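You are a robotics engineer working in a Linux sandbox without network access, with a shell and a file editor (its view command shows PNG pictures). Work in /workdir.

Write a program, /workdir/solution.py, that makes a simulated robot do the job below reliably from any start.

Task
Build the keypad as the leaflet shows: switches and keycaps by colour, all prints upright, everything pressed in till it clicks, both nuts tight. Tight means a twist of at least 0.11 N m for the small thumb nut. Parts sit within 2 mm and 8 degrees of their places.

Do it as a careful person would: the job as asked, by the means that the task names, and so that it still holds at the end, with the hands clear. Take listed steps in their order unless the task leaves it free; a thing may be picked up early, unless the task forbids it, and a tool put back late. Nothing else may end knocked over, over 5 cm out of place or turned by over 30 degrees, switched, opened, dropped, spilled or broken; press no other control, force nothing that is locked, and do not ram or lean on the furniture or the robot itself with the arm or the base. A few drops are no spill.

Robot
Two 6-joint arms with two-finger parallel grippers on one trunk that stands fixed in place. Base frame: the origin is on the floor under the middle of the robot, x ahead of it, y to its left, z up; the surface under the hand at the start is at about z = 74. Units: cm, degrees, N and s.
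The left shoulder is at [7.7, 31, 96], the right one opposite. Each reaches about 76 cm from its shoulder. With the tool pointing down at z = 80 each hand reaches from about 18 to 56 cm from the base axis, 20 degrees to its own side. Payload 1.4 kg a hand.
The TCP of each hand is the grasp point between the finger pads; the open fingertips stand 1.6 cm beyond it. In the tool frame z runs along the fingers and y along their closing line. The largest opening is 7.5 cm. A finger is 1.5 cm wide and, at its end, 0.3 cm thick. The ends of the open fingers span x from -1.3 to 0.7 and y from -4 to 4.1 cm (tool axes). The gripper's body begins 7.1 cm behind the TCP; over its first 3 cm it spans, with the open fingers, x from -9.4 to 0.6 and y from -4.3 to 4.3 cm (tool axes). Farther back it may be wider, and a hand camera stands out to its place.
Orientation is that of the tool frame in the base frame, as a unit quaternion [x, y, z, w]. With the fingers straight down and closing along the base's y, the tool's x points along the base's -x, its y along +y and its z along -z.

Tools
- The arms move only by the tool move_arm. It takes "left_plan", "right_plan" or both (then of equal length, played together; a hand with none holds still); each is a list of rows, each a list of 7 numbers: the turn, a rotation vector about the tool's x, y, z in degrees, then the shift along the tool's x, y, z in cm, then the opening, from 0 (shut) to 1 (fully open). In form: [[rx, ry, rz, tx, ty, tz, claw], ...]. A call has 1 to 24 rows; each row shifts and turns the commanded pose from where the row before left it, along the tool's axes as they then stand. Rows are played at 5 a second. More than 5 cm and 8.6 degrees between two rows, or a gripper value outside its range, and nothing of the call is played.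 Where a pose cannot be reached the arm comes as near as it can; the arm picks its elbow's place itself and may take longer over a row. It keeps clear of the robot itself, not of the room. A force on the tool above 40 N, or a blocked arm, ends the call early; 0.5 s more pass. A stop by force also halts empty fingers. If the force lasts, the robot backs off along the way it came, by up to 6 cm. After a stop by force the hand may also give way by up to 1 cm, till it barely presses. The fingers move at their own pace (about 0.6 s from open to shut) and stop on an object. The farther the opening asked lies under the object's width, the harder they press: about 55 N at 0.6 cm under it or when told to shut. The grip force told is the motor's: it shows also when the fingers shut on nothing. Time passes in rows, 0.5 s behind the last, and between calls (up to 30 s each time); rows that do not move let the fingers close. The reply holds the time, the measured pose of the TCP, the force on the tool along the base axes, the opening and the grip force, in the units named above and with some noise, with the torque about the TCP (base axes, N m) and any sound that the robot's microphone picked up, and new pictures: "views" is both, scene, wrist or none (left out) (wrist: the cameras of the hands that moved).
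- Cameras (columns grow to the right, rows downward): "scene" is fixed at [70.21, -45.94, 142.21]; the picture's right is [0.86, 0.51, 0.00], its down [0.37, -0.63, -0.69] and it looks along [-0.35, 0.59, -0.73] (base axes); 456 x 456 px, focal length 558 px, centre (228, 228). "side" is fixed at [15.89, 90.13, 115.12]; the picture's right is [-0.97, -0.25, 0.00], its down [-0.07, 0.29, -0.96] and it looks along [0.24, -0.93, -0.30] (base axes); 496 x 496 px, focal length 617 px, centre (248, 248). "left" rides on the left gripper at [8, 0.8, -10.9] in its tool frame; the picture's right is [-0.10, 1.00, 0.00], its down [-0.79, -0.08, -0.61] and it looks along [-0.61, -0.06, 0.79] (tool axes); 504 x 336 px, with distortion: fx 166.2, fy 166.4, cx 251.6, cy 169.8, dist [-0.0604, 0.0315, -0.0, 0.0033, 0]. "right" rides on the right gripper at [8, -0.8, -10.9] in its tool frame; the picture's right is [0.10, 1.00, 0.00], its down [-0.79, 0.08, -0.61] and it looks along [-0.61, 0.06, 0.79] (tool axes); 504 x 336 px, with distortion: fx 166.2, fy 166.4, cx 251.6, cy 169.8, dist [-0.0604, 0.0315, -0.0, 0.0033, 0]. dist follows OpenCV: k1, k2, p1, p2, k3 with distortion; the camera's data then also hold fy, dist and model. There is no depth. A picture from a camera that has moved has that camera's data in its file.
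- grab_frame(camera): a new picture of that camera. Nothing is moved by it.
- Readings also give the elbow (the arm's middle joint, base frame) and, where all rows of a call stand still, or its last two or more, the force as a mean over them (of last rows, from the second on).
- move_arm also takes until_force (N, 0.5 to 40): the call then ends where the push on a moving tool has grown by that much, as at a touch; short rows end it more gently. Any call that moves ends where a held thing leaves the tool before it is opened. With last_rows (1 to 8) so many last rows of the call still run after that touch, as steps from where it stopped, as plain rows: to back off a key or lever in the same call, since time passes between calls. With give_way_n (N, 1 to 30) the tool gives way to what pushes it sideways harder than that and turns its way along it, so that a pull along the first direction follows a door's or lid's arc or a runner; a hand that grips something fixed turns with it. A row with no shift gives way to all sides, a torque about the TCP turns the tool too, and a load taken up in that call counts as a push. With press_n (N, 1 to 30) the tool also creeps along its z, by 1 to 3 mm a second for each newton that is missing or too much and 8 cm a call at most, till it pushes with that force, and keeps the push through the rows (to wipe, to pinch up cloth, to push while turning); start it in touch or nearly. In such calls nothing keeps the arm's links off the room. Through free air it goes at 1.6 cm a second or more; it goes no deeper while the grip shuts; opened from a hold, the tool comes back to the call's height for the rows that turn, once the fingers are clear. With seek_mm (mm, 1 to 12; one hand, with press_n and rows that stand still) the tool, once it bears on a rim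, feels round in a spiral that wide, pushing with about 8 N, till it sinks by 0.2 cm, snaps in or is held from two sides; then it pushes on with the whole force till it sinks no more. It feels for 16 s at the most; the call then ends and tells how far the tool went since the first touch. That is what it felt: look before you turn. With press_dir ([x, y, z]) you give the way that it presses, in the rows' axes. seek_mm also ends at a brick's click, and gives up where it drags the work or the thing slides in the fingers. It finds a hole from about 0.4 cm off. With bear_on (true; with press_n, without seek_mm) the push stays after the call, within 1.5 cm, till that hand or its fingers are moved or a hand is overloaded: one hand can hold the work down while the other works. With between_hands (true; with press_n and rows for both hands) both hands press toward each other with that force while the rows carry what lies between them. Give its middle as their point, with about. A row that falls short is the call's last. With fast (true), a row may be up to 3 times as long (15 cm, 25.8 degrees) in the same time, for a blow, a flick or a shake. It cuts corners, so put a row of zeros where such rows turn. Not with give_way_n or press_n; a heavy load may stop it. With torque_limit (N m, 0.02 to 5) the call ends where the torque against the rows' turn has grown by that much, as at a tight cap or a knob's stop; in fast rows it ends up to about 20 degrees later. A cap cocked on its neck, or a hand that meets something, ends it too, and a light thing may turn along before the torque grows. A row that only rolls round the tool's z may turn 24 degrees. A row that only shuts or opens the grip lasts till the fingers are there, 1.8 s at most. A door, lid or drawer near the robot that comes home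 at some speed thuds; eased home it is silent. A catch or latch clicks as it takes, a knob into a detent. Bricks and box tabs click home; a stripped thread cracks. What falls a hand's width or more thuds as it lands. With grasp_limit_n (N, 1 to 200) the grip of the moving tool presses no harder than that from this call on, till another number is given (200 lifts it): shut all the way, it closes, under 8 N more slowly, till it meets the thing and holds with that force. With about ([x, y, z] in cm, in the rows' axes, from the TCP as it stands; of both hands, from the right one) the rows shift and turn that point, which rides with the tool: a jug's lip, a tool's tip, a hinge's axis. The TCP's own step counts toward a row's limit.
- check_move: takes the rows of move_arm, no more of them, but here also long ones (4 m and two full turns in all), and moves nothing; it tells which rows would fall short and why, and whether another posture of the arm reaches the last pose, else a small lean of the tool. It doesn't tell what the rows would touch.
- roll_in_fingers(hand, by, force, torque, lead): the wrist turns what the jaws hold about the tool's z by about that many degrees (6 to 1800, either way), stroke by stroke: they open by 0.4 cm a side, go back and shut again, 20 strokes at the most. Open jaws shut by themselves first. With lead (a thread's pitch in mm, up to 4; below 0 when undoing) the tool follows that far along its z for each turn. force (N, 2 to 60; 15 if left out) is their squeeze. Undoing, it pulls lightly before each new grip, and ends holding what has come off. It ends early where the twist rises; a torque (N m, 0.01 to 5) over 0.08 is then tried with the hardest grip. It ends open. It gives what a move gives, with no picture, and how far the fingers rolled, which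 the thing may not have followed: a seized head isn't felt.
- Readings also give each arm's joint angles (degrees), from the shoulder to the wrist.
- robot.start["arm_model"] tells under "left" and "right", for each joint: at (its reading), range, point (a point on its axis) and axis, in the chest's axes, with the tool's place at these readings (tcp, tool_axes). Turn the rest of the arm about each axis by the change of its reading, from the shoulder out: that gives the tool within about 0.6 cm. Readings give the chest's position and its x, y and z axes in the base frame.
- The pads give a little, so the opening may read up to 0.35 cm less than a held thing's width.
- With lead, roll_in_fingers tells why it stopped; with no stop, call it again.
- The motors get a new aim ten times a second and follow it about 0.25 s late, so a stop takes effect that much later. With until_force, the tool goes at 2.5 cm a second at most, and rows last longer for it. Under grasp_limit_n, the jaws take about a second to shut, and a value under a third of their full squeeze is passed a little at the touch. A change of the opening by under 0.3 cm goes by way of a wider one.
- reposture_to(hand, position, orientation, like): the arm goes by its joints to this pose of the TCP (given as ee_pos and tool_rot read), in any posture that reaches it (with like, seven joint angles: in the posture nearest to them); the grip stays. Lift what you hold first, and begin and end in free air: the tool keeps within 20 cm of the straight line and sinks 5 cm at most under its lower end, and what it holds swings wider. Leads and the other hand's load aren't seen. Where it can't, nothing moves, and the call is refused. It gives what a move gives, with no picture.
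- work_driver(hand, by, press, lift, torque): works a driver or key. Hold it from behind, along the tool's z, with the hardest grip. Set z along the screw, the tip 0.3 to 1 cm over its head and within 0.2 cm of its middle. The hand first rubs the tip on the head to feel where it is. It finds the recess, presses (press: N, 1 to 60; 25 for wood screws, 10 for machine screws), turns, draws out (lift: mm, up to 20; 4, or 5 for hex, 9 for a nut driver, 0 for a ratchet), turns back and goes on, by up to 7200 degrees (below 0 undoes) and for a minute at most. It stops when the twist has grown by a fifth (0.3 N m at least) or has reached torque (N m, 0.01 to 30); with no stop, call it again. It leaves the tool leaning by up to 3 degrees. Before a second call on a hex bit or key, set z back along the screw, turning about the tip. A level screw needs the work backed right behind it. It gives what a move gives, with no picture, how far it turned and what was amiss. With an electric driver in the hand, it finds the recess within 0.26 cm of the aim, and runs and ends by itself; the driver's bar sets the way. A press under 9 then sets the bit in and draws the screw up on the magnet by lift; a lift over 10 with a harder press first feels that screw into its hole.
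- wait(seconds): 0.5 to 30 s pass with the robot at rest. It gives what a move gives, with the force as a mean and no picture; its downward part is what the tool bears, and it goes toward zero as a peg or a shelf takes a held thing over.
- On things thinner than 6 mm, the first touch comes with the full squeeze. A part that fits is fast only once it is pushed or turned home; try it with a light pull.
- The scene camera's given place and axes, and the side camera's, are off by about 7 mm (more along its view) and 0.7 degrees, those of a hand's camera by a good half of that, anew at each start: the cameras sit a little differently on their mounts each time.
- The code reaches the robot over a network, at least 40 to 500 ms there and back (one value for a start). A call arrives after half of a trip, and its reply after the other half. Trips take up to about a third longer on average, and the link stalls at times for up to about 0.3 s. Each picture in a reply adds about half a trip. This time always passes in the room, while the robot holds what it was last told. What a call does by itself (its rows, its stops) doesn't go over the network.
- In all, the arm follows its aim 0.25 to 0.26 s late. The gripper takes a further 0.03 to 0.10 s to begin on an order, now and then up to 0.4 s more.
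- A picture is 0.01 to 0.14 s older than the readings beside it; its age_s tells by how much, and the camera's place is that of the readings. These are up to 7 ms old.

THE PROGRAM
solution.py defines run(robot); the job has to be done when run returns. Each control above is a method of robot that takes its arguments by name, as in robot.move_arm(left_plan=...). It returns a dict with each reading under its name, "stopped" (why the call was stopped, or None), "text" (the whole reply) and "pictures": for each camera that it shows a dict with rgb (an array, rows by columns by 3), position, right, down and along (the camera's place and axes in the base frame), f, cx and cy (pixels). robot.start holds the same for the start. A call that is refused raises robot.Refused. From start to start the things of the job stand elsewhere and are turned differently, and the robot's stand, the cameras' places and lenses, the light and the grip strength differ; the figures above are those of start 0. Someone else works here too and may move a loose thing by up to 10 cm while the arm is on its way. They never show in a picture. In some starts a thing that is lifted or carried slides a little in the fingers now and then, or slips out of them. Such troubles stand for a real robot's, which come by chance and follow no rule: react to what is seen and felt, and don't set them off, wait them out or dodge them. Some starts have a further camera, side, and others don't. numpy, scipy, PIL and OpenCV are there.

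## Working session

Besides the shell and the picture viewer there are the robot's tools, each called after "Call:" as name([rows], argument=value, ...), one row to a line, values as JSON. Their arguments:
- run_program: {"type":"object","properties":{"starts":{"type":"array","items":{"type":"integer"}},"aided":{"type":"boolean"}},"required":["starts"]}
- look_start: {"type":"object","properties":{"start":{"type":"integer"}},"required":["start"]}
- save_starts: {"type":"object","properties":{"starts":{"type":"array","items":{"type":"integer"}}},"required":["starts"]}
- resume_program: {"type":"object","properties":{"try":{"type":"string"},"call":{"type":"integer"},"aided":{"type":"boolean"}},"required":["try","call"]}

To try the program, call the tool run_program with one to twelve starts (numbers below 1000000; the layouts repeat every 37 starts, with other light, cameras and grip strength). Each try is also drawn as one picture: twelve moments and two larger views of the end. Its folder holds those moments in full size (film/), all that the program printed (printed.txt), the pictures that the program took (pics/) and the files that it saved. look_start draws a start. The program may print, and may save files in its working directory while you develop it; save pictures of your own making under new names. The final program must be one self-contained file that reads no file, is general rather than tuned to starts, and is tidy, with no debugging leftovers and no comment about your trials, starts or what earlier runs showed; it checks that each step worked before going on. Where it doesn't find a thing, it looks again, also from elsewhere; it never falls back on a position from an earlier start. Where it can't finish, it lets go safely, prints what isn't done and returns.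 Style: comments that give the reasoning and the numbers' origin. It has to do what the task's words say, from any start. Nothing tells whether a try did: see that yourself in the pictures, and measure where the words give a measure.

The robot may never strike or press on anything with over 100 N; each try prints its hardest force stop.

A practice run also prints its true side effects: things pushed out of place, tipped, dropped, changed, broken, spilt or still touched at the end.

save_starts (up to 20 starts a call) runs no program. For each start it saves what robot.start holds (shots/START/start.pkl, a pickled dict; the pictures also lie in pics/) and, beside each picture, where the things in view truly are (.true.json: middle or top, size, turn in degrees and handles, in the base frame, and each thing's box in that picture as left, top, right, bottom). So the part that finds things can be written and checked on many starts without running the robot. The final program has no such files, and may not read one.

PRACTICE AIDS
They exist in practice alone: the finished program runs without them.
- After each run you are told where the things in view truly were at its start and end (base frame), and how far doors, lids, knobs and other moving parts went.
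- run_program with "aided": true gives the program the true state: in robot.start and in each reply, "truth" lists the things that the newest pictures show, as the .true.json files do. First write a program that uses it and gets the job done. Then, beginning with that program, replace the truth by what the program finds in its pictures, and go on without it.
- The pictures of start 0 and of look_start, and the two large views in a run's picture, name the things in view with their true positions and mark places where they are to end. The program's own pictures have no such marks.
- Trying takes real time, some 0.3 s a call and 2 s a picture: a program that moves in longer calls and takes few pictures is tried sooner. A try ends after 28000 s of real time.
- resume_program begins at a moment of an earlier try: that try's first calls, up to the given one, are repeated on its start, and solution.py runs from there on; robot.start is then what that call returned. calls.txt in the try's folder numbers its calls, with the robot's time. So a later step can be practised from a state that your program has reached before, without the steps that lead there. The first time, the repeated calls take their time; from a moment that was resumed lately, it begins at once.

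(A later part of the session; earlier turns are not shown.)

Call:
run_program(starts=[38,39,40,41,42,43,48,49,50,19,57,58], aided=true)

```text
start 38: the program ran to its end; ended at 1952 s after 1183 calls; force stops 0; side effects: none; picture: runs/033_start38/film.png
truly, at the start (base frame, cm): keypad base middle [46.0, 2.8, 75.7], turned -90.0 degrees; keypad circuit board middle [30.7, 16.8, 76.2], turned -95.0 degrees; switch plate middle [36.2, -10.7, 75.3], turned -77.0 degrees; small thumb nut middle [54.3, 16.1, 74.5], turned -113.0 degrees; black knob middle [59.0, 16.4, 74.7], turned 95.0 degrees; small thumb nut middle [63.4, -16.4, 74.5], turned -14.0 degrees; black knob middle [58.1, 10.7, 74.7], turned -128.0 degrees; blue display module middle [56.7, -1.5, 74.6], turned 135.0 degrees; purple controller module middle [58.4, 5.0, 74.8], turned -4.0 degrees; blue key switch middle [57.9, 20.8, 74.8], turned -60.0 degrees; blue keycap middle [51.5, 2.8, 74.5], turned -22.0 degrees; green key switch middle [40.2, 8.1, 74.8], turned -171.0 degrees; green keycap middle [44.3, -10.6, 74.5], turned 12.0 degrees; yellow key switch middle [51.9, 19.8, 74.8], turned 141.0 degrees; yellow keycap middle [38.0, -9.6, 74.5], turned 108.0 degrees; orange key switch middle [39.5, 19.7, 74.8], turned -141.0 degrees
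truly, at the end (base frame, cm): keypad base middle [46.0, 2.8, 75.7], turned -90.0 degrees; keypad circuit board middle [46.0, 2.7, 76.8], turned -90.0 degrees; switch plate middle [46.0, 2.7, 76.2], turned -90.0 degrees; small thumb nut middle [44.5, 10.2, 77.0], turned 131.0 degrees; black knob middle [47.5, -3.3, 77.7], turned 64.0 degrees; small thumb nut middle [44.4, -4.6, 77.0], turned 47.0 degrees; black knob middle [47.6, 8.7, 77.7], turned 169.0 degrees; blue display module middle [47.5, 4.9, 76.6], turned -90.0 degrees; purple controller module middle [47.5, 0.4, 76.8], turned -91.0 degrees; blue key switch middle [44.6, 7.5, 76.7], turned 180.0 degrees; blue keycap middle [44.6, 7.5, 77.7], turned -96.0 degrees; green key switch middle [44.5, 5.6, 76.7], turned 90.0 degrees; green keycap middle [44.5, 5.6, 77.7], turned -90.0 degrees; yellow key switch middle [44.5, 3.7, 76.7], turned -1.0 degrees; yellow keycap middle [44.5, 3.7, 77.7], turned -91.0 degrees; orange key switch middle [44.5, 1.8, 76.7], turned 90.0 degrees
The keypad is built.

start 39: the program ran to its end; ended at 1901 s after 1300 calls; force stops 0; side effects: none; picture: runs/033_start39/film.png
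truly, at the start (base frame, cm): keypad base middle [35.3, 6.0, 75.7], turned -90.0 degrees; keypad circuit board middle [19.6, 17.1, 76.2], turned -89.0 degrees; switch plate middle [43.7, 16.3, 74.2], turned -94.0 degrees; small thumb nut middle [50.9, 26.7, 74.5], turned 78.0 degrees; black knob middle [53.9, 18.7, 74.7], turned -100.0 degrees; small thumb nut middle [52.6, -2.1, 74.5], turned -26.0 degrees; black knob middle [50.0, -13.5, 74.7], turned 55.0 degrees; blue display module middle [42.9, -0.9, 74.6], turned -70.0 degrees; purple controller module middle [54.3, 5.2, 74.8], turned 126.0 degrees; blue key switch middle [36.7, 24.8, 74.8], turned -91.0 degrees; blue keycap middle [47.6, -4.6, 74.5], turned 133.0 degrees; green key switch middle [27.7, 15.8, 74.8], turned 6.0 degrees; green keycap middle [43.3, 4.4, 74.5], turned -109.0 degrees; yellow key switch middle [35.5, 28.8, 74.8], turned -73.0 degrees; yellow keycap middle [29.2, -4.1, 74.5], turned 91.0 degrees; orange key switch middle [28.8, 9.0, 74.8], turned 168.0 degrees
truly, at the end (base frame, cm): keypad base middle [35.2, 6.0, 75.7], turned -90.0 degrees; keypad circuit board middle [35.2, 5.9, 76.8], turned -90.0 degrees; switch plate middle [35.1, 5.9, 76.2], turned -90.0 degrees; small thumb nut middle [33.7, 13.4, 77.0], turned -56.0 degrees; black knob middle [36.7, 11.9, 77.7], turned -100.0 degrees; small thumb nut middle [33.7, -1.4, 77.0], turned 148.0 degrees; black knob middle [36.7, -0.1, 77.7], turned -96.0 degrees; blue display module middle [36.7, 8.1, 76.6], turned -90.0 degrees; purple controller module middle [36.7, 3.6, 76.8], turned -90.0 degrees; blue key switch middle [33.6, 10.7, 76.7], turned 180.0 degrees; blue keycap middle [33.6, 10.7, 77.7], turned -92.0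 degrees; green key switch middle [33.6, 8.8, 76.7], turned 0.0 degrees; green keycap middle [33.6, 8.8, 77.7], turned -88.0 degrees; yellow key switch middle [33.6, 6.9, 76.7], turned -180.0 degrees; yellow keycap middle [33.6, 6.9, 77.7], turned -91.0 degrees; orange key switch middle [33.6, 5.0, 76.7], turned -90.0 degrees
The keypad is built.

start 40: the program ran to its end; ended at 1971 s after 1195 calls; force stops 0; side effects: none; picture: runs/033_start40/film.png
truly, at the start (base frame, cm): keypad base middle [36.0, -7.2, 75.7], turned -90.0 degrees; keypad circuit board middle [22.5, -8.4, 76.2], turned 77.0 degrees; switch plate middle [34.5, -22.6, 75.2], turned -166.0 degrees; small thumb nut middle [50.1, 5.7, 74.5], turned -74.0 degrees; black knob middle [42.8, -1.2, 74.7], turned -151.0 degrees; small thumb nut middle [64.8, -27.2, 74.5], turned 117.0 degrees; black knob middle [43.4, -8.4, 74.7], turned -8.0 degrees; blue display module middle [29.9, -11.1, 74.6], turned -87.0 degrees; purple controller module middle [52.0, -14.0, 74.8], turned -48.0 degrees; blue key switch middle [33.6, 14.2, 74.8], turned -89.0 degrees; blue keycap middle [43.9, -17.2, 74.5], turned -88.0 degrees; green key switch middle [29.9, -4.8, 74.8], turned -158.0 degrees; green keycap middle [48.7, -20.5, 74.5], turned -79.0 degrees; yellow key switch middle [51.9, -0.9, 74.8], turned -127.0 degrees; yellow keycap middle [32.6, -22.0, 74.5], turned -98.0 degrees; orange key switch middle [37.2, 7.9, 74.8], turned -57.0 degrees
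truly, at the end (base frame, cm): keypad base middle [36.0, -7.2, 75.7], turned -90.0 degrees; keypad circuit board middle [36.0, -7.3, 76.8], turned -90.0 degrees; switch plate middle [36.0, -7.3, 76.2], turned -90.0 degrees; small thumb nut middle [34.4, 0.2, 77.0], turned -81.0 degrees; black knob middle [37.5, -1.3, 77.7], turned 59.0 degrees; small thumb nut middle [34.5, -14.6, 77.0], turned 14.0 degrees; black knob middle [37.5, -13.3, 77.7], turned -69.0 degrees; blue display module middle [37.5, -5.1, 76.6], turned -90.0 degrees; purple controller module middle [37.5, -9.6, 76.8], turned -90.0 degrees; blue keycap middle [34.5, -2.5, 77.7], turned -90.0 degrees; green key switch middle [34.5, -4.4, 76.7], turned 90.0 degrees; green keycap middle [34.5, -4.4, 77.7], turned -91.0 degrees; yellow key switch middle [34.5, -6.3, 76.7], turned 180.0 degrees; yellow keycap middle [34.5, -6.3, 77.7], turned -90.0 degrees; orange key switch middle [34.5, -8.2, 76.7], turned -89.0 degrees; orange keycap middle [34.5, -8.2, 77.7], turned -89.0 degrees
The keypad is built.

start 41: the program ran to its end; ended at 1897 s after 1296 calls; force stops 0; side effects: none; picture: runs/033_start41/film.png
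truly, at the start (base frame, cm): keypad base middle [41.6, 3.8, 75.7], turned -87.0 degrees; keypad circuit board middle [57.4, 1.6, 76.0], turned 87.0 degrees; switch plate middle [24.7, -10.6, 75.3], turned -91.0 degrees; small thumb nut middle [50.8, 10.9, 74.5], turned -19.0 degrees; black knob middle [61.4, 18.8, 74.7], turned -22.0 degrees; small thumb nut middle [59.7, -14.8, 74.5], turned -49.0 degrees; black knob middle [61.2, 0.6, 74.7], turned -165.0 degrees; blue display module middle [50.4, 0.3, 74.6], turned -96.0 degrees; purple controller module middle [55.0, 5.7, 74.8], turned -177.0 degrees; blue key switch middle [35.9, 25.4, 74.8], turned 163.0 degrees; blue keycap middle [47.6, 6.3, 74.5], turned 114.0 degrees; green key switch middle [34.8, 16.1, 74.8], turned -128.0 degrees; green keycap middle [41.9, -12.1, 74.5], turned -65.0 degrees; yellow key switch middle [49.0, 22.3, 74.8], turned -115.0 degrees; yellow keycap middle [33.5, 3.5, 74.5], turned -87.0 degrees; orange key switch middle [35.6, 12.4, 74.8], turned 171.0 degrees
truly, at the end (base frame, cm): keypad base middle [41.5, 3.8, 75.7], turned -88.0 degrees; keypad circuit board middle [41.5, 3.8, 76.8], turned -88.0 degrees; switch plate middle [41.5, 3.8, 76.2], turned -88.0 degrees; small thumb nut middle [39.7, 11.1, 77.0], turned 159.0 degrees; black knob middle [43.2, -2.1, 77.7], turned -110.0 degrees; small thumb nut middle [40.3, -3.7, 77.0], turned -116.0 degrees; black knob middle [42.8, 9.8, 77.7], turned 106.0 degrees; blue display module middle [42.9, 6.0, 76.6], turned -87.0 degrees; purple controller module middle [43.1, 1.6, 76.8], turned -88.0 degrees; blue key switch middle [39.8, 8.5, 76.7], turned 93.0 degrees; blue keycap middle [39.8, 8.5, 77.7], turned -91.0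 degrees; green key switch middle [39.9, 6.6, 76.7], turned -178.0 degrees; green keycap middle [39.9, 6.6, 77.7], turned -88.0 degrees; yellow key switch middle [40.0, 4.7, 76.7], turned 92.0 degrees; yellow keycap middle [40.0, 4.7, 77.7], turned -89.0 degrees; orange key switch middle [40.0, 2.8, 76.7], turned 92.0 degrees
The keypad is built.

start 42: the program ran to its end; ended at 1774 s after 1227 calls; force stops 0; side effects: none; picture: runs/033_start42/film.png
truly, at the start (base frame, cm): keypad base middle [52.1, 9.0, 75.7], turned -91.0 degrees; keypad circuit board middle [38.9, 16.5, 76.2], turned -77.0 degrees; switch plate middle [40.9, -8.5, 75.3], turned -178.0 degrees; small thumb nut middle [58.6, 19.6, 74.5], turned 0.0 degrees; black knob middle [46.3, 6.7, 74.7], turned -105.0 degrees; small thumb nut middle [66.1, -11.1, 74.5], turned -99.0 degrees; black knob middle [37.3, -15.5, 74.7], turned -11.0 degrees; blue display module middle [67.4, 22.6, 74.6], turned -56.0 degrees; purple controller module middle [33.6, 28.8, 74.8], turned -21.0 degrees; blue key switch middle [46.4, 14.3, 74.8], turned 129.0 degrees; blue keycap middle [58.9, -0.9, 74.5], turned 65.0 degrees; green key switch middle [47.5, 24.9, 74.8], turned -77.0 degrees; green keycap middle [51.8, -4.6, 74.5], turned 2.0 degrees; yellow key switch middle [62.9, 20.3, 74.8], turned -24.0 degrees; yellow keycap middle [47.0, -2.8, 74.5], turned -169.0 degrees; orange key switch middle [51.6, 24.6, 74.8], turned -69.0 degrees
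truly, at the end (base frame, cm): keypad base middle [52.0, 9.0, 75.7], turned -91.0 degrees; keypad circuit board middle [52.0, 9.1, 76.8], turned -91.0 degrees; switch plate middle [52.0, 9.1, 76.2], turned -91.0 degrees; small thumb nut middle [50.6, 16.5, 77.0], turned 135.0 degrees; black knob middle [53.6, 15.1, 77.7], turned 103.0 degrees; small thumb nut middle [50.3, 1.7, 77.0], turned 180.0 degrees; black knob middle [53.4, 3.1, 77.7], turned 18.0 degrees; blue display module middle [53.5, 11.3, 76.6], turned -91.0 degrees; purple controller module middle [53.4, 6.8, 76.8], turned -92.0 degrees; blue key switch middle [50.6, 13.9, 76.7], turned 88.0 degrees; blue keycap middle [50.6, 13.9, 77.7], turned -93.0 degrees; green key switch middle [50.6, 12.0, 76.7], turned 179.0 degrees; green keycap middle [50.6, 12.0, 77.7], turned -92.0 degrees; yellow key switch middle [50.5, 10.1, 76.7], turned -91.0 degrees; yellow keycap middle [50.5, 10.1, 77.7], turned -91.0 degrees; orange key switch middle [50.5, 8.2, 76.7], turned 180.0 degrees
GAVE UP cap white
The keypad is built.

start 43: the program ran to its end; ended at 1943 s after 1337 calls; force stops 0; side effects: none; picture: runs/033_start43/film.png
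truly, at the start (base frame, cm): keypad base middle [46.5, -8.2, 75.7], turned -93.0 degrees; keypad circuit board middle [30.4, 3.8, 76.2], turned -82.0 degrees; switch plate middle [57.0, -14.8, 74.2], turned -102.0 degrees; small thumb nut middle [55.5, 6.4, 74.5], turned 151.0 degrees; black knob middle [59.4, 7.6, 74.7], turned -158.0 degrees; small thumb nut middle [54.4, -26.2, 74.5], turned 27.0 degrees; black knob middle [45.4, 3.9, 74.7], turned 113.0 degrees; blue display module middle [61.1, -28.1, 74.6], turned -10.0 degrees; purple controller module middle [55.2, 1.6, 74.8], turned -30.0 degrees; blue key switch middle [48.2, 11.9, 74.8], turned 10.0 degrees; blue keycap middle [62.7, -15.4, 74.5], turned -100.0 degrees; green key switch middle [37.4, -1.4, 74.8], turned 173.0 degrees; green keycap middle [40.2, -11.3, 74.5], turned -109.0 degrees; yellow key switch middle [58.5, 11.5, 74.8], turned -78.0 degrees; yellow keycap middle [46.9, -21.3, 74.5], turned -106.0 degrees; orange key switch middle [40.4, 2.2, 74.8], turned -78.0 degrees
truly, at the end (base frame, cm): keypad base middle [46.4, -8.2, 75.7], turned -92.0 degrees; keypad circuit board middle [46.4, -8.2, 76.8], turned -92.0 degrees; switch plate middle [46.4, -8.2, 76.2], turned -92.0 degrees; small thumb nut middle [45.2, -0.7, 77.0], turned 53.0 degrees; black knob middle [47.6, -14.3, 77.7], turned 83.0 degrees; small thumb nut middle [44.6, -15.5, 77.0], turned -30.0 degrees; black knob middle [48.1, -2.3, 77.7], turned -96.0 degrees; blue display module middle [48.0, -6.1, 76.6], turned -92.0 degrees; purple controller module middle [47.8, -10.6, 76.8], turned -92.0 degrees; blue key switch middle [45.1, -3.4, 76.7], turned -94.0 degrees; blue keycap middle [45.1, -3.4, 77.7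], turned -94.0 degrees; green key switch middle [45.0, -5.3, 76.7], turned -93.0 degrees; green keycap middle [45.0, -5.3, 77.7], turned -93.0 degrees; yellow key switch middle [44.9, -7.2, 76.7], turned -93.0 degrees; yellow keycap middle [44.9, -7.2, 77.7], turned -92.0 degrees; orange key switch middle [44.8, -9.1, 76.7], turned -92.0 degrees
The keypad is built.

start 48: the program ran to its end; ended at 2274 s after 1322 calls; force stops 0; side effects: none; picture: runs/033_start48/film.png
truly, at the start (base frame, cm): keypad base middle [38.3, 9.2, 75.7], turned -74.0 degrees; keypad circuit board middle [26.3, 10.7, 76.3], turned 102.0 degrees; switch plate middle [30.0, -11.3, 75.2], turned -7.0 degrees; small thumb nut middle [59.1, 14.0, 74.5], turned -169.0 degrees; black knob middle [49.1, 23.8, 74.7], turned 171.0 degrees; small thumb nut middle [52.3, -6.3, 74.5], turned 115.0 degrees; black knob middle [51.8, 16.9, 74.7], turned 38.0 degrees; blue display module middle [53.1, 1.9, 74.6], turned -148.0 degrees; purple controller module middle [49.8, 8.2, 74.8], turned -91.0 degrees; blue key switch middle [38.2, 28.8, 74.8], turned -70.0 degrees; blue keycap middle [42.2, -9.2, 74.5], turned -101.0 degrees; green key switch middle [44.0, 24.9, 74.8], turned -101.0 degrees; green keycap middle [48.3, -4.5, 74.5], turned -61.0 degrees; yellow key switch middle [58.3, 24.1, 74.8], turned -151.0 degrees; yellow keycap middle [36.9, -4.9, 74.5], turned -88.0 degrees; orange key switch middle [43.0, 21.4, 74.8], turned -96.0 degrees
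truly, at the end (base frame, cm): keypad base middle [38.3, 9.2, 75.7], turned -74.0 degrees; keypad circuit board middle [38.3, 9.2, 76.8], turned -74.0 degrees; switch plate middle [38.3, 9.2, 76.2], turned -74.0 degrees; small thumb nut middle [34.8, 15.9, 77.0], turned 85.0 degrees; black knob middle [41.4, 3.9, 77.7], turned 97.0 degrees; small thumb nut middle [38.9, 1.6, 77.0], turned 91.0 degrees; black knob middle [38.0, 15.4, 77.7], turned -96.0 degrees; blue display module middle [39.1, 11.7, 76.6], turned -74.0 degrees; purple controller module middle [40.3, 7.4, 76.8], turned -74.0 degrees; blue key switch middle [35.5, 13.4, 76.7], turned -74.0 degrees; blue keycap middle [35.5, 13.4, 77.7], turned -75.0 degrees; green key switch middle [36.0, 11.6, 76.7], turned 106.0 degrees; green keycap middle [36.0, 11.6, 77.7], turned -79.0 degrees; yellow key switch middle [36.6, 9.7, 76.7], turned 107.0 degrees; yellow keycap middle [36.6, 9.7, 77.7], turned -73.0 degrees; orange key switch middle [37.1, 7.9, 76.7], turned -164.0 degrees
The keypad is built.

start 49: the program ran to its end; ended at 3520 s after 2179 calls; force stops 2, the hardest at 40 N; side effects: none; picture: runs/033_start49/film.png
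truly, at the start (base frame, cm): keypad base middle [45.1, -6.7, 75.7], turned 178.0 degrees; keypad circuit board middle [27.5, 6.9, 76.2], turned -80.0 degrees; switch plate middle [24.4, -11.8, 75.2], turned 91.0 degrees; small thumb nut middle [47.2, 7.8, 74.5], turned -65.0 degrees; black knob middle [37.2, 8.2, 74.7], turned 24.0 degrees; small thumb nut middle [58.9, -18.8, 74.5], turned 135.0 degrees; black knob middle [54.7, -15.1, 74.7], turned -85.0 degrees; blue display module middle [57.5, 4.6, 74.6], turned 97.0 degrees; purple controller module middle [29.5, 19.1, 74.8], turned -173.0 degrees; blue key switch middle [53.9, 10.1, 74.8], turned -45.0 degrees; blue keycap middle [50.3, -17.2, 74.5], turned -88.0 degrees; green key switch middle [38.7, 2.4, 74.8], turned -107.0 degrees; green keycap middle [42.3, -13.1, 74.5], turned -52.0 degrees; yellow key switch middle [41.4, 7.8, 74.8], turned -105.0 degrees; yellow keycap middle [33.5, -11.8, 74.5], turned -11.0 degrees; orange key switch middle [48.3, 14.4, 74.8], turned -108.0 degrees
truly, at the end (base frame, cm): keypad base middle [45.1, -6.7, 75.7], turned 177.0 degrees; keypad circuit board middle [45.0, -6.7, 76.8], turned 177.0 degrees; switch plate middle [45.0, -6.7, 76.2], turned 177.0 degrees; small thumb nut middle [52.5, -5.5, 77.0], turned -134.0 degrees; black knob middle [39.0, -7.9, 77.7], turned -159.0 degrees; small thumb nut middle [37.0, -5.9, 77.2], turned -171.0 degrees; black knob middle [51.0, -8.4, 77.7], turned -87.0 degrees; blue display module middle [47.2, -8.3, 76.6], turned 178.0 degrees; purple controller module middle [42.7, -8.1, 76.8], turned 177.0 degrees; blue key switch middle [55.4, 10.3, 74.7], turned -31.0 degrees; blue keycap middle [45.3, 0.6, 74.9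], turned 17.0 degrees; green key switch middle [48.0, -5.3, 76.7], turned 177.0 degrees; green keycap middle [48.0, -5.3, 77.7], turned 178.0 degrees; yellow key switch middle [46.0, -5.2, 76.7], turned 178.0 degrees; yellow keycap middle [46.0, -5.2, 77.7], turned 179.0 degrees; orange key switch middle [44.1, -5.1, 76.7], turned -91.0 degrees
GAVE UP nut brass
GAVE UP switch blue
GAVE UP cap blue
GAVE UP cap white
The keypad is built.

start 50: the program ran to its end; ended at 3555 s after 2271 calls; force stops 0; side effects: none; picture: runs/033_start50/film.png
truly, at the start (base frame, cm): keypad base middle [33.6, 9.6, 75.7], turned -98.0 degrees; keypad circuit board middle [20.5, 20.4, 76.2], turned -103.0 degrees; switch plate middle [33.4, -6.9, 75.3], turned -10.0 degrees; small thumb nut middle [45.2, 21.5, 74.5], turned 68.0 degrees; black knob middle [42.6, 8.1, 74.7], turned -117.0 degrees; small thumb nut middle [50.8, -4.0, 74.5], turned 96.0 degrees; black knob middle [47.2, 14.6, 74.7], turned -116.0 degrees; blue display module middle [50.1, 4.8, 74.6], turned -176.0 degrees; purple controller module middle [48.8, 27.0, 74.8], turned 179.0 degrees; blue key switch middle [40.3, 26.7, 74.8], turned 118.0 degrees; blue keycap middle [50.2, 0.2, 74.5], turned -171.0 degrees; green key switch middle [28.2, 21.6, 74.8], turned -112.0 degrees; green keycap middle [32.8, -9.2, 74.5], turned -74.0 degrees; yellow key switch middle [40.4, 20.4, 74.8], turned -112.0 degrees; yellow keycap middle [33.0, -4.3, 74.5], turned 51.0 degrees; orange key switch middle [34.8, 21.4, 74.8], turned -116.0 degrees
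truly, at the end (base frame, cm): keypad base middle [33.6, 9.6, 75.7], turned -98.0 degrees; keypad circuit board middle [33.6, 9.7, 76.8], turned -98.0 degrees; switch plate middle [33.6, 9.7, 76.2], turned -98.0 degrees; small thumb nut middle [33.1, 17.2, 77.0], turned -124.0 degrees; black knob middle [35.9, 15.4, 77.7], turned 144.0 degrees; small thumb nut middle [31.1, 2.5, 77.0], turned -93.0 degrees; black knob middle [34.2, 3.5, 77.7], turned -125.0 degrees; blue display module middle [35.4, 11.7, 76.6], turned -98.0 degrees; purple controller module middle [34.7, 7.2, 76.8], turned -98.0 degrees; blue key switch middle [32.8, 14.6, 76.7], turned -8.0 degrees; blue keycap middle [32.8, 14.6, 77.7], turned -102.0 degrees; green key switch middle [32.5, 12.7, 76.7], turned 82.0 degrees; green keycap middle [32.5, 12.7, 77.7], turned -98.0 degrees; yellow key switch middle [32.2, 10.8, 76.7], turned 172.0 degrees; yellow keycap middle [32.2, 10.8, 77.7], turned -99.0 degrees; orange key switch middle [26.9, 7.4, 74.8], turned -121.0 degrees
GAVE UP cap orange
Not finished: 3 of the catches would not hold.

start 19: the program ran to its end; ended at 2253 s after 1555 calls; force stops 0; side effects: none; picture: runs/033_start19/film.png
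truly, at the start (base frame, cm): keypad base middle [48.7, -2.7, 75.7], turned 82.0 degrees; keypad circuit board middle [26.8, 12.7, 76.0], turned -96.0 degrees; switch plate middle [35.1, -18.5, 75.4], turned -3.0 degrees; small thumb nut middle [55.5, 19.7, 74.5], turned 146.0 degrees; black knob middle [56.8, -1.8, 74.7], turned 28.0 degrees; small thumb nut middle [58.5, -22.5, 74.5], turned -116.0 degrees; black knob middle [34.8, -2.4, 74.7], turned -52.0 degrees; blue display module middle [58.2, 4.4, 74.6], turned -107.0 degrees; purple controller module middle [53.5, 14.0, 74.8], turned -101.0 degrees; blue key switch middle [44.4, 16.4, 74.8], turned -4.0 degrees; blue keycap middle [57.8, -11.6, 74.5], turned -74.0 degrees; green key switch middle [43.0, 9.8, 74.8], turned -57.0 degrees; green keycap middle [38.8, -16.3, 74.5], turned -49.0 degrees; yellow key switch middle [49.7, 17.8, 74.8], turned -2.0 degrees; yellow keycap middle [30.4, -1.4, 74.5], turned 21.0 degrees; orange key switch middle [41.3, 5.4, 74.8], turned -112.0 degrees
truly, at the end (base frame, cm): keypad base middle [48.8, -2.7, 75.7], turned 81.0 degrees; keypad circuit board middle [48.8, -2.7, 76.8], turned 81.0 degrees; switch plate middle [48.8, -2.7, 76.2], turned 81.0 degrees; small thumb nut middle [51.4, 4.4, 77.0], turned -8.0 degrees; black knob middle [48.2, 3.5, 77.7], turned 18.0 degrees; small thumb nut middle [49.1, -10.2, 77.0], turned -71.0 degrees; black knob middle [46.4, -8.4, 77.7], turned 29.0 degrees; blue display module middle [47.0, -4.7, 76.6], turned 82.0 degrees; purple controller module middle [47.6, -0.2, 76.8], turned 82.0 degrees; blue key switch middle [49.6, -7.6, 76.7], turned 82.0 degrees; blue keycap middle [49.6, -7.6, 77.7], turned 81.0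 degrees; green key switch middle [49.8, -5.7, 76.7], turned -9.0 degrees; green keycap middle [49.8, -5.7, 77.7], turned 81.0 degrees; yellow key switch middle [50.1, -3.9, 76.7], turned 81.0 degrees; yellow keycap middle [50.1, -3.9, 77.7], turned 81.0 degrees; orange key switch middle [50.4, -2.0, 76.7], turned -99.0 degrees
The keypad is built.

start 57: the program ran to its end; ended at 1964 s after 1133 calls; force stops 0; side effects: none; picture: runs/033_start57/film.png
truly, at the start (base frame, cm): keypad base middle [36.0, -7.2, 75.7], turned -90.0 degrees; keypad circuit board middle [46.6, -15.1, 75.9], turned 71.0 degrees; switch plate middle [26.2, -25.5, 75.4], turned -162.0 degrees; small thumb nut middle [52.1, 3.7, 74.5], turned 98.0 degrees; black knob middle [50.2, -3.0, 74.7], turned 3.0 degrees; small thumb nut middle [48.2, -22.5, 74.5], turned -159.0 degrees; black knob middle [42.1, -14.5, 74.7], turned 132.0 degrees; blue display module middle [30.4, -4.3, 74.6], turned -95.0 degrees; purple controller module middle [46.4, 4.8, 74.8], turned -127.0 degrees; blue key switch middle [49.5, 14.9, 74.8], turned -51.0 degrees; green key switch middle [24.6, -6.7, 74.8], turned -15.0 degrees; green keycap middle [29.2, -11.7, 74.5], turned -90.0 degrees; yellow key switch middle [41.9, 14.2, 74.8], turned -90.0 degrees; yellow keycap middle [29.4, -19.7, 74.5], turned -69.0 degrees; orange key switch middle [30.3, 4.3, 74.8], turned -77.0 degrees; orange keycap middle [49.0, -27.7, 74.5], turned 131.0 degrees
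truly, at the end (base frame, cm): keypad base middle [35.9, -7.2, 75.7], turned -90.0 degrees; keypad circuit board middle [35.9, -7.2, 76.8], turned -90.0 degrees; switch plate middle [35.9, -7.2, 76.2], turned -90.0 degrees; small thumb nut middle [34.4, 0.2, 77.0], turned -147.0 degrees; black knob middle [37.4, -1.2, 77.7], turned -26.0 degrees; small thumb nut middle [34.5, -14.6, 77.0], turned 12.0 degrees; black knob middle [37.5, -13.2, 77.7], turned 72.0 degrees; blue display module middle [37.4, -5.0, 76.6], turned -90.0 degrees; purple controller module middle [37.5, -9.5, 76.8], turned -90.0 degrees; blue key switch middle [34.4, -2.5, 76.7], turned -89.0 degrees; blue keycap middle [34.4, -2.5, 77.7], turned -90.0 degrees; green key switch middle [34.4, -4.4, 76.7], turned 90.0 degrees; green keycap middle [34.4, -4.4, 77.7], turned -90.0 degrees; yellow key switch middle [34.4, -6.3, 76.7], turned -180.0 degrees; yellow keycap middle [34.4, -6.3, 77.7], turned -90.0 degrees; orange key switch middle [34.4, -8.2, 76.7], turned 0.0 degrees
The keypad is built.

start 58: the program ran to its end; ended at 1174 s after 582 calls; force stops 0; side effects: none; picture: runs/033_start58/film.png
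truly, at the start (base frame, cm): keypad base middle [36.0, 2.8, 75.7], turned -90.0 degrees; keypad circuit board middle [51.0, 3.6, 76.1], turned -79.0 degrees; switch plate middle [29.9, -15.4, 75.4], turned -6.0 degrees; small thumb nut middle [45.0, 25.2, 74.5], turned -51.0 degrees; black knob middle [25.3, 24.3, 74.7], turned 85.0 degrees; small thumb nut middle [54.6, -21.8, 74.5], turned 101.0 degrees; black knob middle [53.2, -8.5, 74.7], turned 35.0 degrees; blue display module middle [28.3, 3.6, 74.6], turned 51.0 degrees; purple controller module middle [52.6, 6.0, 74.9], turned -108.0 degrees; blue key switch middle [40.3, 21.5, 74.8], turned -146.0 degrees; blue keycap middle [46.4, -3.6, 74.5], turned -46.0 degrees; green key switch middle [42.6, 8.9, 74.8], turned -82.0 degrees; green keycap middle [42.5, -1.9, 74.5], turned -80.0 degrees; yellow key switch middle [50.4, 17.1, 74.8], turned 147.0 degrees; yellow keycap middle [39.2, -12.4, 74.5], turned -69.0 degrees; orange key switch middle [29.6, 12.4, 74.8], turned -91.0 degrees
truly, at the end (base frame, cm): keypad base middle [36.0, 2.8, 75.7], turned -90.0 degrees; keypad circuit board middle [35.6, 2.7, 77.9], turned -87.0 degrees; switch plate middle [35.2, 0.4, 77.0], turned -2.0 degrees; small thumb nut middle [45.0, 25.2, 74.5], turned -51.0 degrees; black knob middle [25.3, 24.3, 74.7], turned 85.0 degrees; small thumb nut middle [54.6, -21.8, 74.5], turned 101.0 degrees; black knob middle [53.2, -8.5, 74.7], turned 35.0 degrees; blue display module middle [28.3, 3.6, 74.6], turned 51.0 degrees; purple controller module middle [36.8, 5.0, 76.7], turned -105.0 degrees; blue key switch middle [40.3, 21.5, 74.8], turned -146.0 degrees; blue keycap middle [46.4, -3.6, 74.5], turned -46.0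 degrees; green key switch middle [42.6, 8.9, 74.8], turned -82.0 degrees; green keycap middle [42.5, -1.9, 74.5], turned -80.0 degrees; yellow key switch middle [50.4, 17.1, 74.8], turned 147.0 degrees; yellow keycap middle [39.2, -12.4, 74.5], turned -69.0 degrees; orange key switch middle [29.6, 12.4, 74.8], turned -91.0 degrees
GAVE UP plate white
Not finished: the white plate would not go in (no hand can bring the plate to its place).
Still to put in: the white plate.
Still to put in: the brass nut.
Still to put in: the brass nut.
Still to put in: the navy display.
Still to put in: the purple controller.
Still to put in: the blue switch.
Still to put in: the green switch.
Still to put in: the yellow switch.
Still to put in: the orange switch.
Still to put in: the red switch.
Still to put in: the white switch.
Still to put in: the blue cap.
Still to put in: the green cap.
Still to put in: the yellow cap.
Still to put in: the orange cap.
Still to put in: the red cap.
Still to put in: the white cap.
Still to put in: the black knob.
Still to put in: the black knob.
```

```bash
cd /workdir; python tools/rep.py 033; for s in 38 39 40 41 42 43 48 49 50 19 57 58; do echo $s $(grep "^END" runs/033_start$s/log.txt); done
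```

```text
19 BoR1v PlR0 NuR1+ scr2088 NuL2!!!(on its way)s!(where it was)v!(nut has slipped)v!(nut has slipped)v+ scr2200 DiR0v CoL1(pop) SbR13(pop)v SgR39(pop)!(finds no hole)v SyR20v SoR11 SrL1 SwL29p*+ scr2000+ scr2072 CbR1vpp* CgR1sss!(points another way)pp* CyR1p* CoR1vpp* CrR1pp*p* CwL17!!!(to its place)!(to its place)!(to its place)!(to its place)!(to its place)!(to its place)sss!(where it was)ssssv(pop)!(under the taps)vpp* KnR22 KnR6  [n 1551 t 2246 real 3945 cpu 138 loose 0]
38 BoL5 PlL1 NuL1+ scr2016 NuR1v+ scr2016 DiL2v CoL5 SbL4 SgL5 SyL4 SoL2 SrL4 SwL8!(where it was)ssssss!(where it was)sssssss CbL40!(where it was)ssssss!(where it was)ss!(finds no hole)vpp* CgL2vp* CyR1p* CoR1pp* CrR1p* CwR1vvp* KnL1 KnL22  [n 1179 t 1944 real 3021 cpu 103 loose 0]
39 BoL3v PlL1 NuL3+ scr2088 NuR1+ scr2088 DiL1 CoL2(pop)v(pop) SbL1(pop)!!!(on its way)s SgL5 SyL3 SoR6p* SrL1 SwL1+ scr2064- scr2080+ scr2080 CbR15!(where it was)vp* CgL2pp* CyL5!(where it was)vp* CoL2pp* CrL26(pop)!(under the taps)vpp* CwL40!(finds no hole)vpp* KnL3 KnL30!!!(on its way)s!(where it was)s!(where it was)v  [n 1296 t 1894 real 3412 cpu 120 loose 0]
40 BoR2 PlR1 NuL1+ scr2016 NuR1ss!(where it was)ssssssssssv+ scr2088 DiR8 CoR6 SbL1 SgL5p* SyL3 SoR3 SrL7 SwR39!(finds no hole)v!(switch has slipped)v!(where it was)!(where it was)!(where it was) CbR1!(where it was)s!(points another way)pp* CgR1pppppp CgL4!(as they should)!(where it was)vpp* CyR1p* CoR1pp* CrR1p* CwR1pp* KnR2 KnR3  [n 1191 t 1962 real 3166 cpu 96 loose 0]
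41 BoL3v PlL2 NuL1+ scr2016 NuR1v+ scr2016 DiL1 CoL40sv!(finds no hole)v SbL1(pop)ppp* SgL1(pop)ppp SyL1 SoL1 SrL1 SwL2+ scr2000+ scr2064 CbL1vpp* CgR16pp* CyL42!(finds no hole)vpp* CoR9pp* CrL1vp* CwR2p* KnL1v KnR1v  [n 1290 t 1886 real 3130 cpu 115 loose 0]
42 BoL2 PlL2 NuL1+ scr2016 NuL2v+ scr2184!(to their place) DiL5v CoL10 SbL8 SgL1 SyL1 SoL2 SrL1 SwL4 CbL1vpp* CgL1vp* CyL2vp* CoL16v(pop)!(under the taps)vp* CrL40v!(finds no hole)vp* !(cap has slipped)!!s!(to its place)!(to its place)!(to its place)!(to its place)!(to its place)sssssssss!(to its place)!(to its place)!(to its place)!(to its place)!(to its place)!(to its place)GAVEUP:cap white KnL2 KnL12  [n 1223 t 1766 real 2976 cpu 94 loose 0]
43 BoR1 PlR7 NuL2+ scr2016 NuR3+ scr2016 DiR2v CoR1v SbL7 SgR5 SyR7!(as they should)v SoR1 SrR1v SwR51!(finds no hole)v CbR3vpp* CgR31p* CyR61!(finds no hole)vp* CoR1p* CrR2p* CwR11pp* KnL1 KnR10v  [n 1333 t 1935 real 3150 cpu 86 loose 0]
48 BoL1v PlL0 NuL2v+ scr2088 NuR14!(nut has slipped)v+ scr2016 DiL14!(display has slipped)v CoL1 SbL1 SgL4 SyL5v SoL1p* SrL3p* SwL7 CbL0 CgR43!(finds no hole)vp* CyL15pp* CoR6p* CrR63!(finds no hole)vp* CwL12s KnL4 KnL22  [n 1318 t 2266 real 3529 cpu 104 loose 0]
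49 BoR0 PlL4!!!(on its way)!!v NuR9+ scr2184!! NuR3 scr0 scr224 scr224 !(off its stud)s!(where it was)ss!(where it was)ssss!(where it was)ssss!(where it was)ssss!(where it was)ssss!(where it was)ssss!(where it was)ssss!(where it was)ssss!(where it was)ssss!(where it was)ssss!(where it was)GAVEUP:nut brass DiR0v CoR2v (pop)!!!(as they should)sssssssssssssssssssssssssssssGAVEUP:switch blue SgR1 SyR1(pop) SoL12 SrL1!(as they should) SwL1+ scr2000 CbR1pppppp CbR1!(does not click)vpppppp CbR1!(does not click)vpppppp !(does not click)ssssssssssssss!(to its place)!(to its place)!(to its place)!(to its place)s!!ssssssssssssssssssssssssssssGAVEUP:cap blue CgR13p* CyR9vp* CoR10p* CrR11p* CwR1vpppppp !(as they should)s!(to its place)ssssssssssssss!(to its place)!(to its place)!(to its place)!(to its place)!(to its place)!(to its place)!(to its place)!(to its place)!(to its place)GAVEUP:cap white KnR2 KnR7  [n 2175 t 3511 real 4569 cpu 247 loose 0]
50 BoL1v PlL16 NuL3+ scr2088 NuR7+ scr2088 DiL2 CoL3v SbL2 SgL2 SyL1 SoL3 SrL3 SwL79!(finds no hole)v!(finds no hole)v CbR39!(finds no hole)v!(where it was)p* CgL3pp* CyL27spp* CoR1ppppppppppppppppppppppppppppppppppppppppppppp !(as they should)ssssssssssssssssssssssssssssGAVEUP:cap orange+ scr2000+ scr2000 CrL1p* CwR1p* KnL2 KnL6pppppppppppppppppppppppppppppppppppppppppppppppppp (pop) [n 2267 t 3547 real 5252 cpu 146 loose 3]
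57 BoR3 PlR1 NuL9v+ scr2088 NuR4+ scr2088 DiR1 CoL1 SbL1 SgR1 SyL1p* SoR5 SrR39!(finds no hole)v SwR1 CbR14s!(points another way)pp* CgL1p* CyR2pp* CoR15p* CrL3vp* CwR3ssvp* KnR18!(where it was)v KnR6  [n 1129 t 1955 real 3229 cpu 90 loose 0]
58 BoL42!(finds no hole)v!(where it was)ss!(where it was)ssssss!(where it was)sss!(where it was)sss!(board has slipped)v !(finds no hole)v!(where it was)v!(where it was)sssssssss!(to its place)!(to its place)!(to its place)!(to its place)!(to its place)!(to its place)!(to its place)!(to its place)!(to its place)GAVEUP:plate white  [n 577 t 1159 real 1493 cpu 135 loose 0]
38 END [n 1179 t 1944 real 3021 cpu 103 loose 0]
39 END [n 1296 t 1894 real 3412 cpu 120 loose 0]
40 END [n 1191 t 1962 real 3166 cpu 96 loose 0]
41 END [n 1290 t 1886 real 3130 cpu 115 loose 0]
42 END [n 1223 t 1766 real 2976 cpu 94 loose 0]
43 END [n 1333 t 1935 real 3150 cpu 86 loose 0]
48 END [n 1318 t 2266 real 3529 cpu 104 loose 0]
49 END [n 2175 t 3511 real 4569 cpu 247 loose 0]
50 END [n 2267 t 3547 real 5252 cpu 146 loose 3]
19 END [n 1551 t 2246 real 3945 cpu 138 loose 0]
57 END [n 1129 t 1955 real 3229 cpu 90 loose 0]
58 END [n 577 t 1159 real 1493 cpu 135 loose 0]
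```

View /workdir/runs/033_start38/film.png

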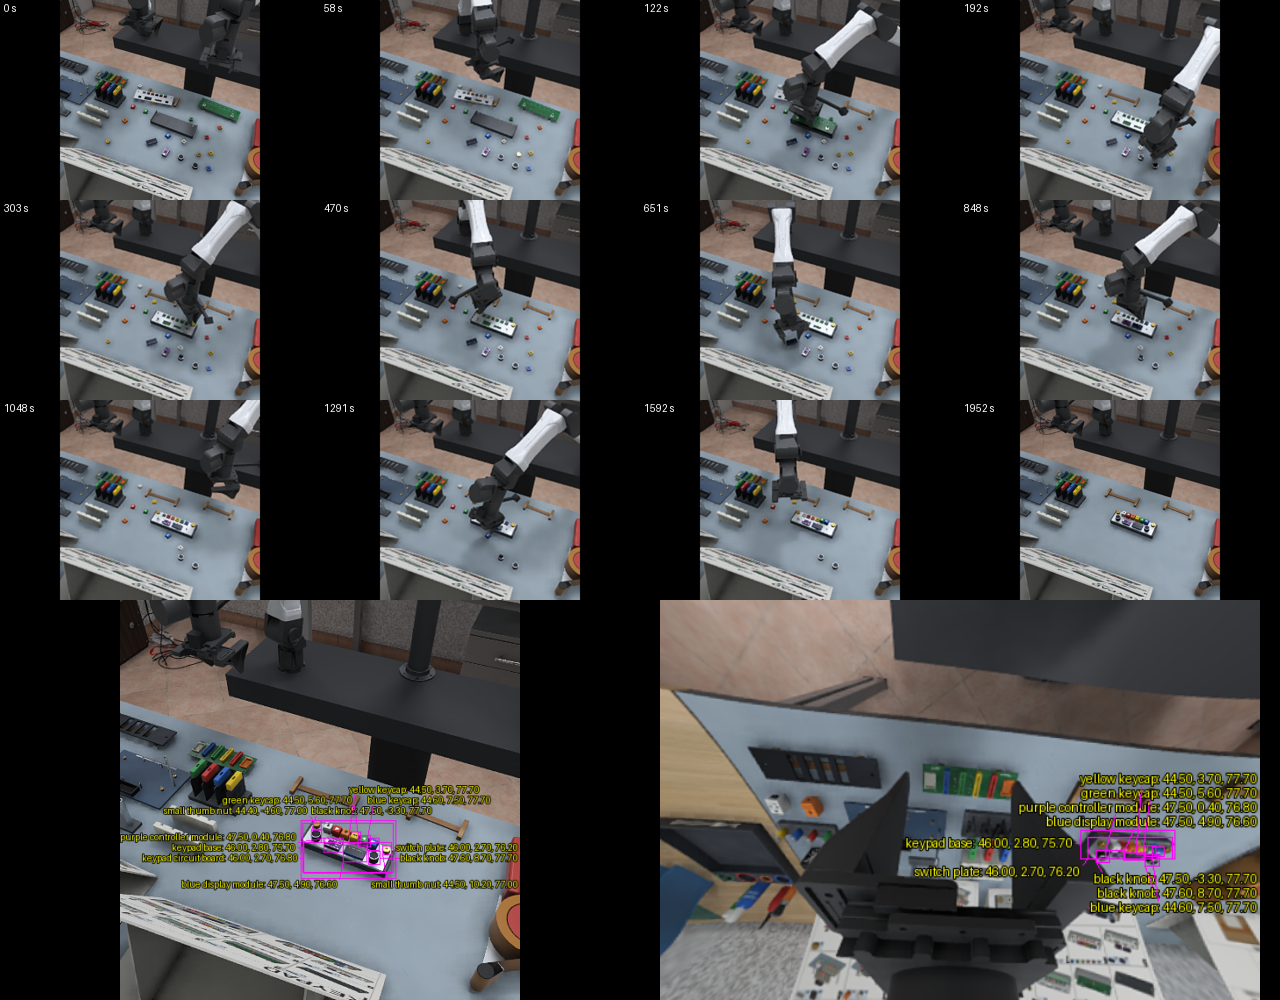

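```bash
cd /workdir; cat tools/show.py; ls runs/033_start38 runs/033_start38/film; ls runs/033_start38/pics | wc -l; cut -c1-200 runs/033_start58/log.txt | grep -v "   tap\|lowered" | head -120
```

```text
"""python show.py RUN n n n ... : shots with the map drawn in -> /tmp/show.png"""
from replay import *
D,arms=load(sys.argv[1]); ims=[]
if len(sys.argv)==2: print([(s['n'],s['arm'][0],s['hold'] and s['hold'][0]) for s in D['shots']]); sys.exit()
crop=eval(os.environ.get('CROP','(92,0,412,240)')); sc=int(os.environ.get('SC',2))
for n in map(int,sys.argv[2:]):
    S=min(D['shots'],key=lambda s:abs(s['n']-n)); a,sh=restore(S,arms)
    items=[(t.shape,t.pose,(0,255,255)) for t in things_of(S)] if os.environ.get('MAP','1')=='1' else []
    if S['hold'] and os.environ.get('HOLD','1')=='1': items.append((SHAPES[S['hold'][0]],sh.pose*a.mount.inv()*Pose(*S['hold'][2:])))
    im=np.ascontiguousarray(draw(sh,items,sc,crop)); cv2.putText(im,str(S['n']),(5,20),0,0.7,(0,0,255),2); ims.append(im)
k=int(os.environ.get('COLS',2)); ims+=[ims[0]*0]*(-len(ims)%k)
cv2.imwrite('/tmp/show.png',np.vstack([np.hstack(ims[i:i+k]) for i in range(0,len(ims),k)]))
runs/033_start38:
calls.txt
dev.pkl
film
film.png
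log.txt
pics
printed.txt
solution.py
texts.txt

runs/033_start38/film:
00_0s.png
01_58s.png
02_122s.png
03_192s.png
04_303s.png
05_470s.png
06_651s.png
07_848s.png
08_1048s.png
09_1291s.png
10_1592s.png
11_1952s.png
310
mount left 1.00
mount right 1.00
  adopt plate [27.69 -15.72 75.25 yaw -7.2 tilt 0.8]
  adopt board [49.40 3.01 75.00 yaw -80.9 tilt 6.7]
  adopt base [34.21 2.46 74.16 yaw -91.3 tilt 0.4]
  adopt yellow cap [37.08 -12.88 74.00 yaw 19.3 tilt 0.0] 0.80
  missing [('display', 'navy'), ('controller', 'purple'), ('cap', 'red'), ('cap', 'white')]
PART board [49.54 2.97 75.03 yaw -80.7 tilt 7.1] votes [0.] [n 33 t 78 real 123 cpu 14 loose 0]
  plan board cost 6.79 left 0 8 (-4, 0, 0) direct
  grip 5.47 off [-0.05 -0.04  0.09] F [-1.1  0.6  0.8]
  in hand  0.90 0.90 118 [-0.1  -0.59  0.01] [ 0.02  0.   -0.01]
  pad [34.46 2.50 74.05 yaw -91.4 tilt 0.2] (0.81, 109) slip [ 0.04 -0.   -0.1 ] [ 0.03  0.04 -0.01] [n 63 t 144 real 196 cpu 19 loose 0]
  in hand  0.95 0.95 123 [-0.13  0.33  0.1 ] [ 0.03  0.   -0.03]
   ref aim [-0.35  0.01] at [-0.31 -0.03  0.05] F 5.30 
   press sunk 0.34 of 1.48 F [-1.7  0.3 12.2] 
   press sunk 0.33 of 1.48 F [-2.1  1.1 10.3] 
   press sunk 0.35 of 1.48 F [-1.7  0.1  9.4] 
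   press sunk 0.36 of 1.48 F [-1.1  0.6 10.9] 
   press sunk 0.33 of 1.48 F [-0.7  0.1 10.9] 
   press sunk 0.38 of 1.48 F [-2.3  0.3 11.9] 
   press sunk 0.33 of 1.48 F [-1.6  0.6 10.8] 
   press sunk 0.38 of 1.48 F [-1.1  0.1 11.8] 
   press sunk 0.35 of 1.48 F [-0.4  0.5 10. ] 
   press sunk 0.38 of 1.48 F [-1.1  0.2 11.2] 
   press sunk 0.37 of 1.48 F [-0.7 -1.4 11.2] 
   press sunk 0.38 of 1.48 F [-0.9  0.3 11.2] 
  pad [34.47 2.50 74.05 yaw -91.3 tilt 0.2] (0.74, 95) slip [-0.08  0.04 -0.13] [ 0.02  0.03 -0.02] [n 100 t 213 real 304 cpu 20 loose 0]
  in hand  0.94 0.94 122 [-0.25 -0.14  0.11] [ 0.   -0.   -0.02]
   ref aim [-0.35  0.01] at [-0.31  0.09  0.03] F 5.20 
   press sunk 0.34 of 1.48 F [-0.8 -0.1 10.4] 
   press sunk 0.32 of 1.48 F [-1.1  1.4  9.1] 
   press sunk 0.37 of 1.48 F [-0.7  0.5 10.1] 
   press sunk 0.35 of 1.48 F [-0.9  1.2 12.8] 
   press sunk 0.33 of 1.48 F [-0.2  0.6 11.5] 
   press sunk 0.35 of 1.48 F [-1.   1.  11.9] 
   press sunk 0.37 of 1.48 F [-1.2  1.1 11.7] 
   press sunk 0.34 of 1.48 F [-1.4  1.3 10.4] 
   press sunk 0.35 of 1.48 F [-0.7  0.7 10.3] 
   press sunk 0.34 of 1.48 F [-1.4  0.3  9.6] 
  pad [34.46 2.49 74.05 yaw -91.3 tilt 0.2] (0.7, 90) slip [-0.03  0.08 -0.04] [ 0.01 -0.01 -0.01] [n 149 t 299 real 433 cpu 20 loose 0]
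  in hand  0.95 0.95 123 [ 0.06 -1.18 -0.02] [-0.02 -0.01 -0.06]
   ref aim [-0.35  0.01] at [-0.32 -0.01  0.02] F 3.30 
   press sunk 0.35 of 1.48 F [-1.   0.5 10.2] 
   press sunk 0.37 of 1.48 F [-0.9  0.5 10.5] 
   press sunk 0.37 of 1.48 F [-0.8  0.2 11.4] 
   press sunk 0.34 of 1.48 F [-1.3  0.8 10.4] 
   press sunk 0.37 of 1.48 F [-0.9  0.8 10.3] 
   press sunk 0.37 of 1.48 F [-1.8 -0.1 11. ] 
   press sunk 0.36 of 1.48 F [-2.1  0.3 10.5] 
   press sunk 0.35 of 1.48 F [-1.  -0.6 10.9] 
   press sunk 0.37 of 1.48 F [-0.9  0.8 10.7] 
   press sunk 0.36 of 1.48 F [-1.5 -1.1 12.3] 
   press sunk 0.40 of 1.48 F [-1.3 -0.4 10.6] 
  TROUBLE the board finds no hole [n 195 t 380 real 547 cpu 21 loose 0]
  set down [34.56 2.32 77.02 yaw -1.4 tilt 0.5] [n 199 t 388 real 558 cpu 21 loose 0]
PART board [34.56 2.32 75.72 yaw -1.4 tilt 0.0] votes [0.] [n 202 t 394 real 564 cpu 21 loose 0]
  plan board cost 7.57 left 0 0 (-4, 0, 0) direct
  NOT THERE board [34.56 2.32 75.72 yaw -1.4 tilt 0.0] {'plate': (0.91, 315), 'base': (0.8, 105), 'board': (0.26, 46)}
  adopt board None
  adopt display [32.25 -19.79 74.00 yaw -2.7 tilt 0.0] 0.56
  TROUBLE the board is not where it was [n 206 t 402 real 576 cpu 26 loose 0]
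  search board green [34.56  2.32 75.72] 0
  adopt board None
  search board green [49.53  3.   75.03] 0
  adopt board [34.82 1.60 75.15 yaw 1.7 tilt 11.1]
  adopt white cap [62.15 -22.63 74.00 yaw 57.4 tilt 0.0] 0.82
PART board [34.82 1.60 75.15 yaw 1.7 tilt 11.1] votes [0.] [n 218 t 425 real 599 cpu 29 loose 0]
  plan board cost 9.25 left 0 16 (4, 0, 0) direct
  NOT THERE board [34.82 1.60 75.15 yaw 1.7 tilt 11.1] {'plate': (0.81, 29), 'base': (0.7, 125), 'board': (0.37, 36)}
  adopt board None
  TROUBLE the board is not where it was [n 222 t 437 real 615 cpu 34 loose 0]
  search board green [34.82  1.6  75.15] 0
  adopt board None
  search board green [34.56  2.32 75.72] 0
  adopt board None
  search board green [49.53  3.   75.03] 0
  adopt board None
  search board green [23.6  8. ] 0
  adopt board None
  search board green [41.6  8. ] 0
  adopt board None
  search board green [55.6  8. ] 0
  adopt board [34.77 1.31 75.66 yaw 178.2 tilt 15.3]
PART board [34.77 1.31 75.66 yaw 178.2 tilt 15.3] votes [0.] [n 259 t 510 real 691 cpu 44 loose 0]
  plan board cost 7.51 right 180 8 (4, 0, 0) direct
  NOT THERE board [34.77 1.31 75.66 yaw 178.2 tilt 15.3] {'plate': (0.96, 270), 'base': (0.75, 110), 'board': (0.15, 25)}
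  adopt board None
  adopt red cap [33.52 32.43 74.00 yaw -3.9 tilt 0.0] 0.41
  TROUBLE the board is not where it was [n 265 t 527 real 711 cpu 50 loose 0]
  search board green [34.77  1.31 75.66] 0
  adopt board None
  search board green [34.82  1.6  75.15] 0
  adopt board None
  search board green [49.53  3.   75.03] 0
  adopt board [35.20 1.34 74.91 yaw 5.0 tilt 8.4]
PART board [35.20 1.34 74.91 yaw 5.0 tilt 8.4] votes [0.] [n 285 t 567 real 750 cpu 54 loose 0]
  plan board cost 12.79 right 300 -8 (-6.0, 1.5, 0) ('via', '[34.52 2.27 75.73 yaw 178.6 tilt 0.0]', 'right', 180, 8, -4)
  NOT THERE board [35.20 1.34 74.91 yaw 5.0 tilt 8.4] {'plate': (0.95, 130), 'base': (0.86, 83), 'board': (0.35, 41)}
  adopt board None
  TROUBLE the board is not where it was [n 293 t 600 real 792 cpu 76 loose 0]
  search board green [35.2   1.34 74.91] 0
  adopt board None
  search board green [34.77  1.31 75.66] 0
  adopt board None
  search board green [49.53  3.   75.03] 0
  adopt board [34.99 1.67 75.80 yaw 0.0 tilt 14.9]
PART board [34.99 1.67 75.80 yaw 0.0 tilt 14.9] votes [0.] [n 313 t 640 real 828 cpu 80 loose 0]
  plan board cost 7.76 left 0 8 (-4, 0, 0) direct
  grip 5.53 off [ 0.22 -0.03  0.25] F [-0.1  1.3  2.9]
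  in hand WIDE 0.21 0.47 83 [-1.43 13.63 -1.93] [ 0.66  0.21 -0.34]
  TROUBLE the board has slipped [n 326 t 666 real 862 cpu 86 loose 0]
  set down [34.59 2.22 76.45 yaw -1.5 tilt 0.4] [n 331 t 676 real 876 cpu 86 loose 0]
PART board [34.59 2.22 75.74 yaw -1.5 tilt 0.0] votes [0.] [n 334 t 681 real 883 cpu 86 loose 0]
  plan board cost 7.86 left 0 0 (4, 0, 0) direct
  grip 5.51 off [-0.02 -0.04  0.04] F [0.3 0.5 1.2]
  in hand  0.51 0.51 80 [-0.44  2.79  0.02] [ 0.01  0.06 -0.18]
  pad [34.48 2.26 74.07 yaw -91.5 tilt 0.0] (0.83, 110) slip [ 0.05  0.01 -0.08] [0.02 0.05 0.01] [n 349 t 707 real 918 cpu 90 loose 0]
  in hand  0.55 0.55 87 [ 0.21  0.1  -0.02] [0.   0.02 0.  ]
   ref aim [-0.35  0.01] at [-0.33  0.02 -0.07] F 2.90 
   press sunk 1.26 of 1.48 F [-0.6 -0.4  4.7] 
```

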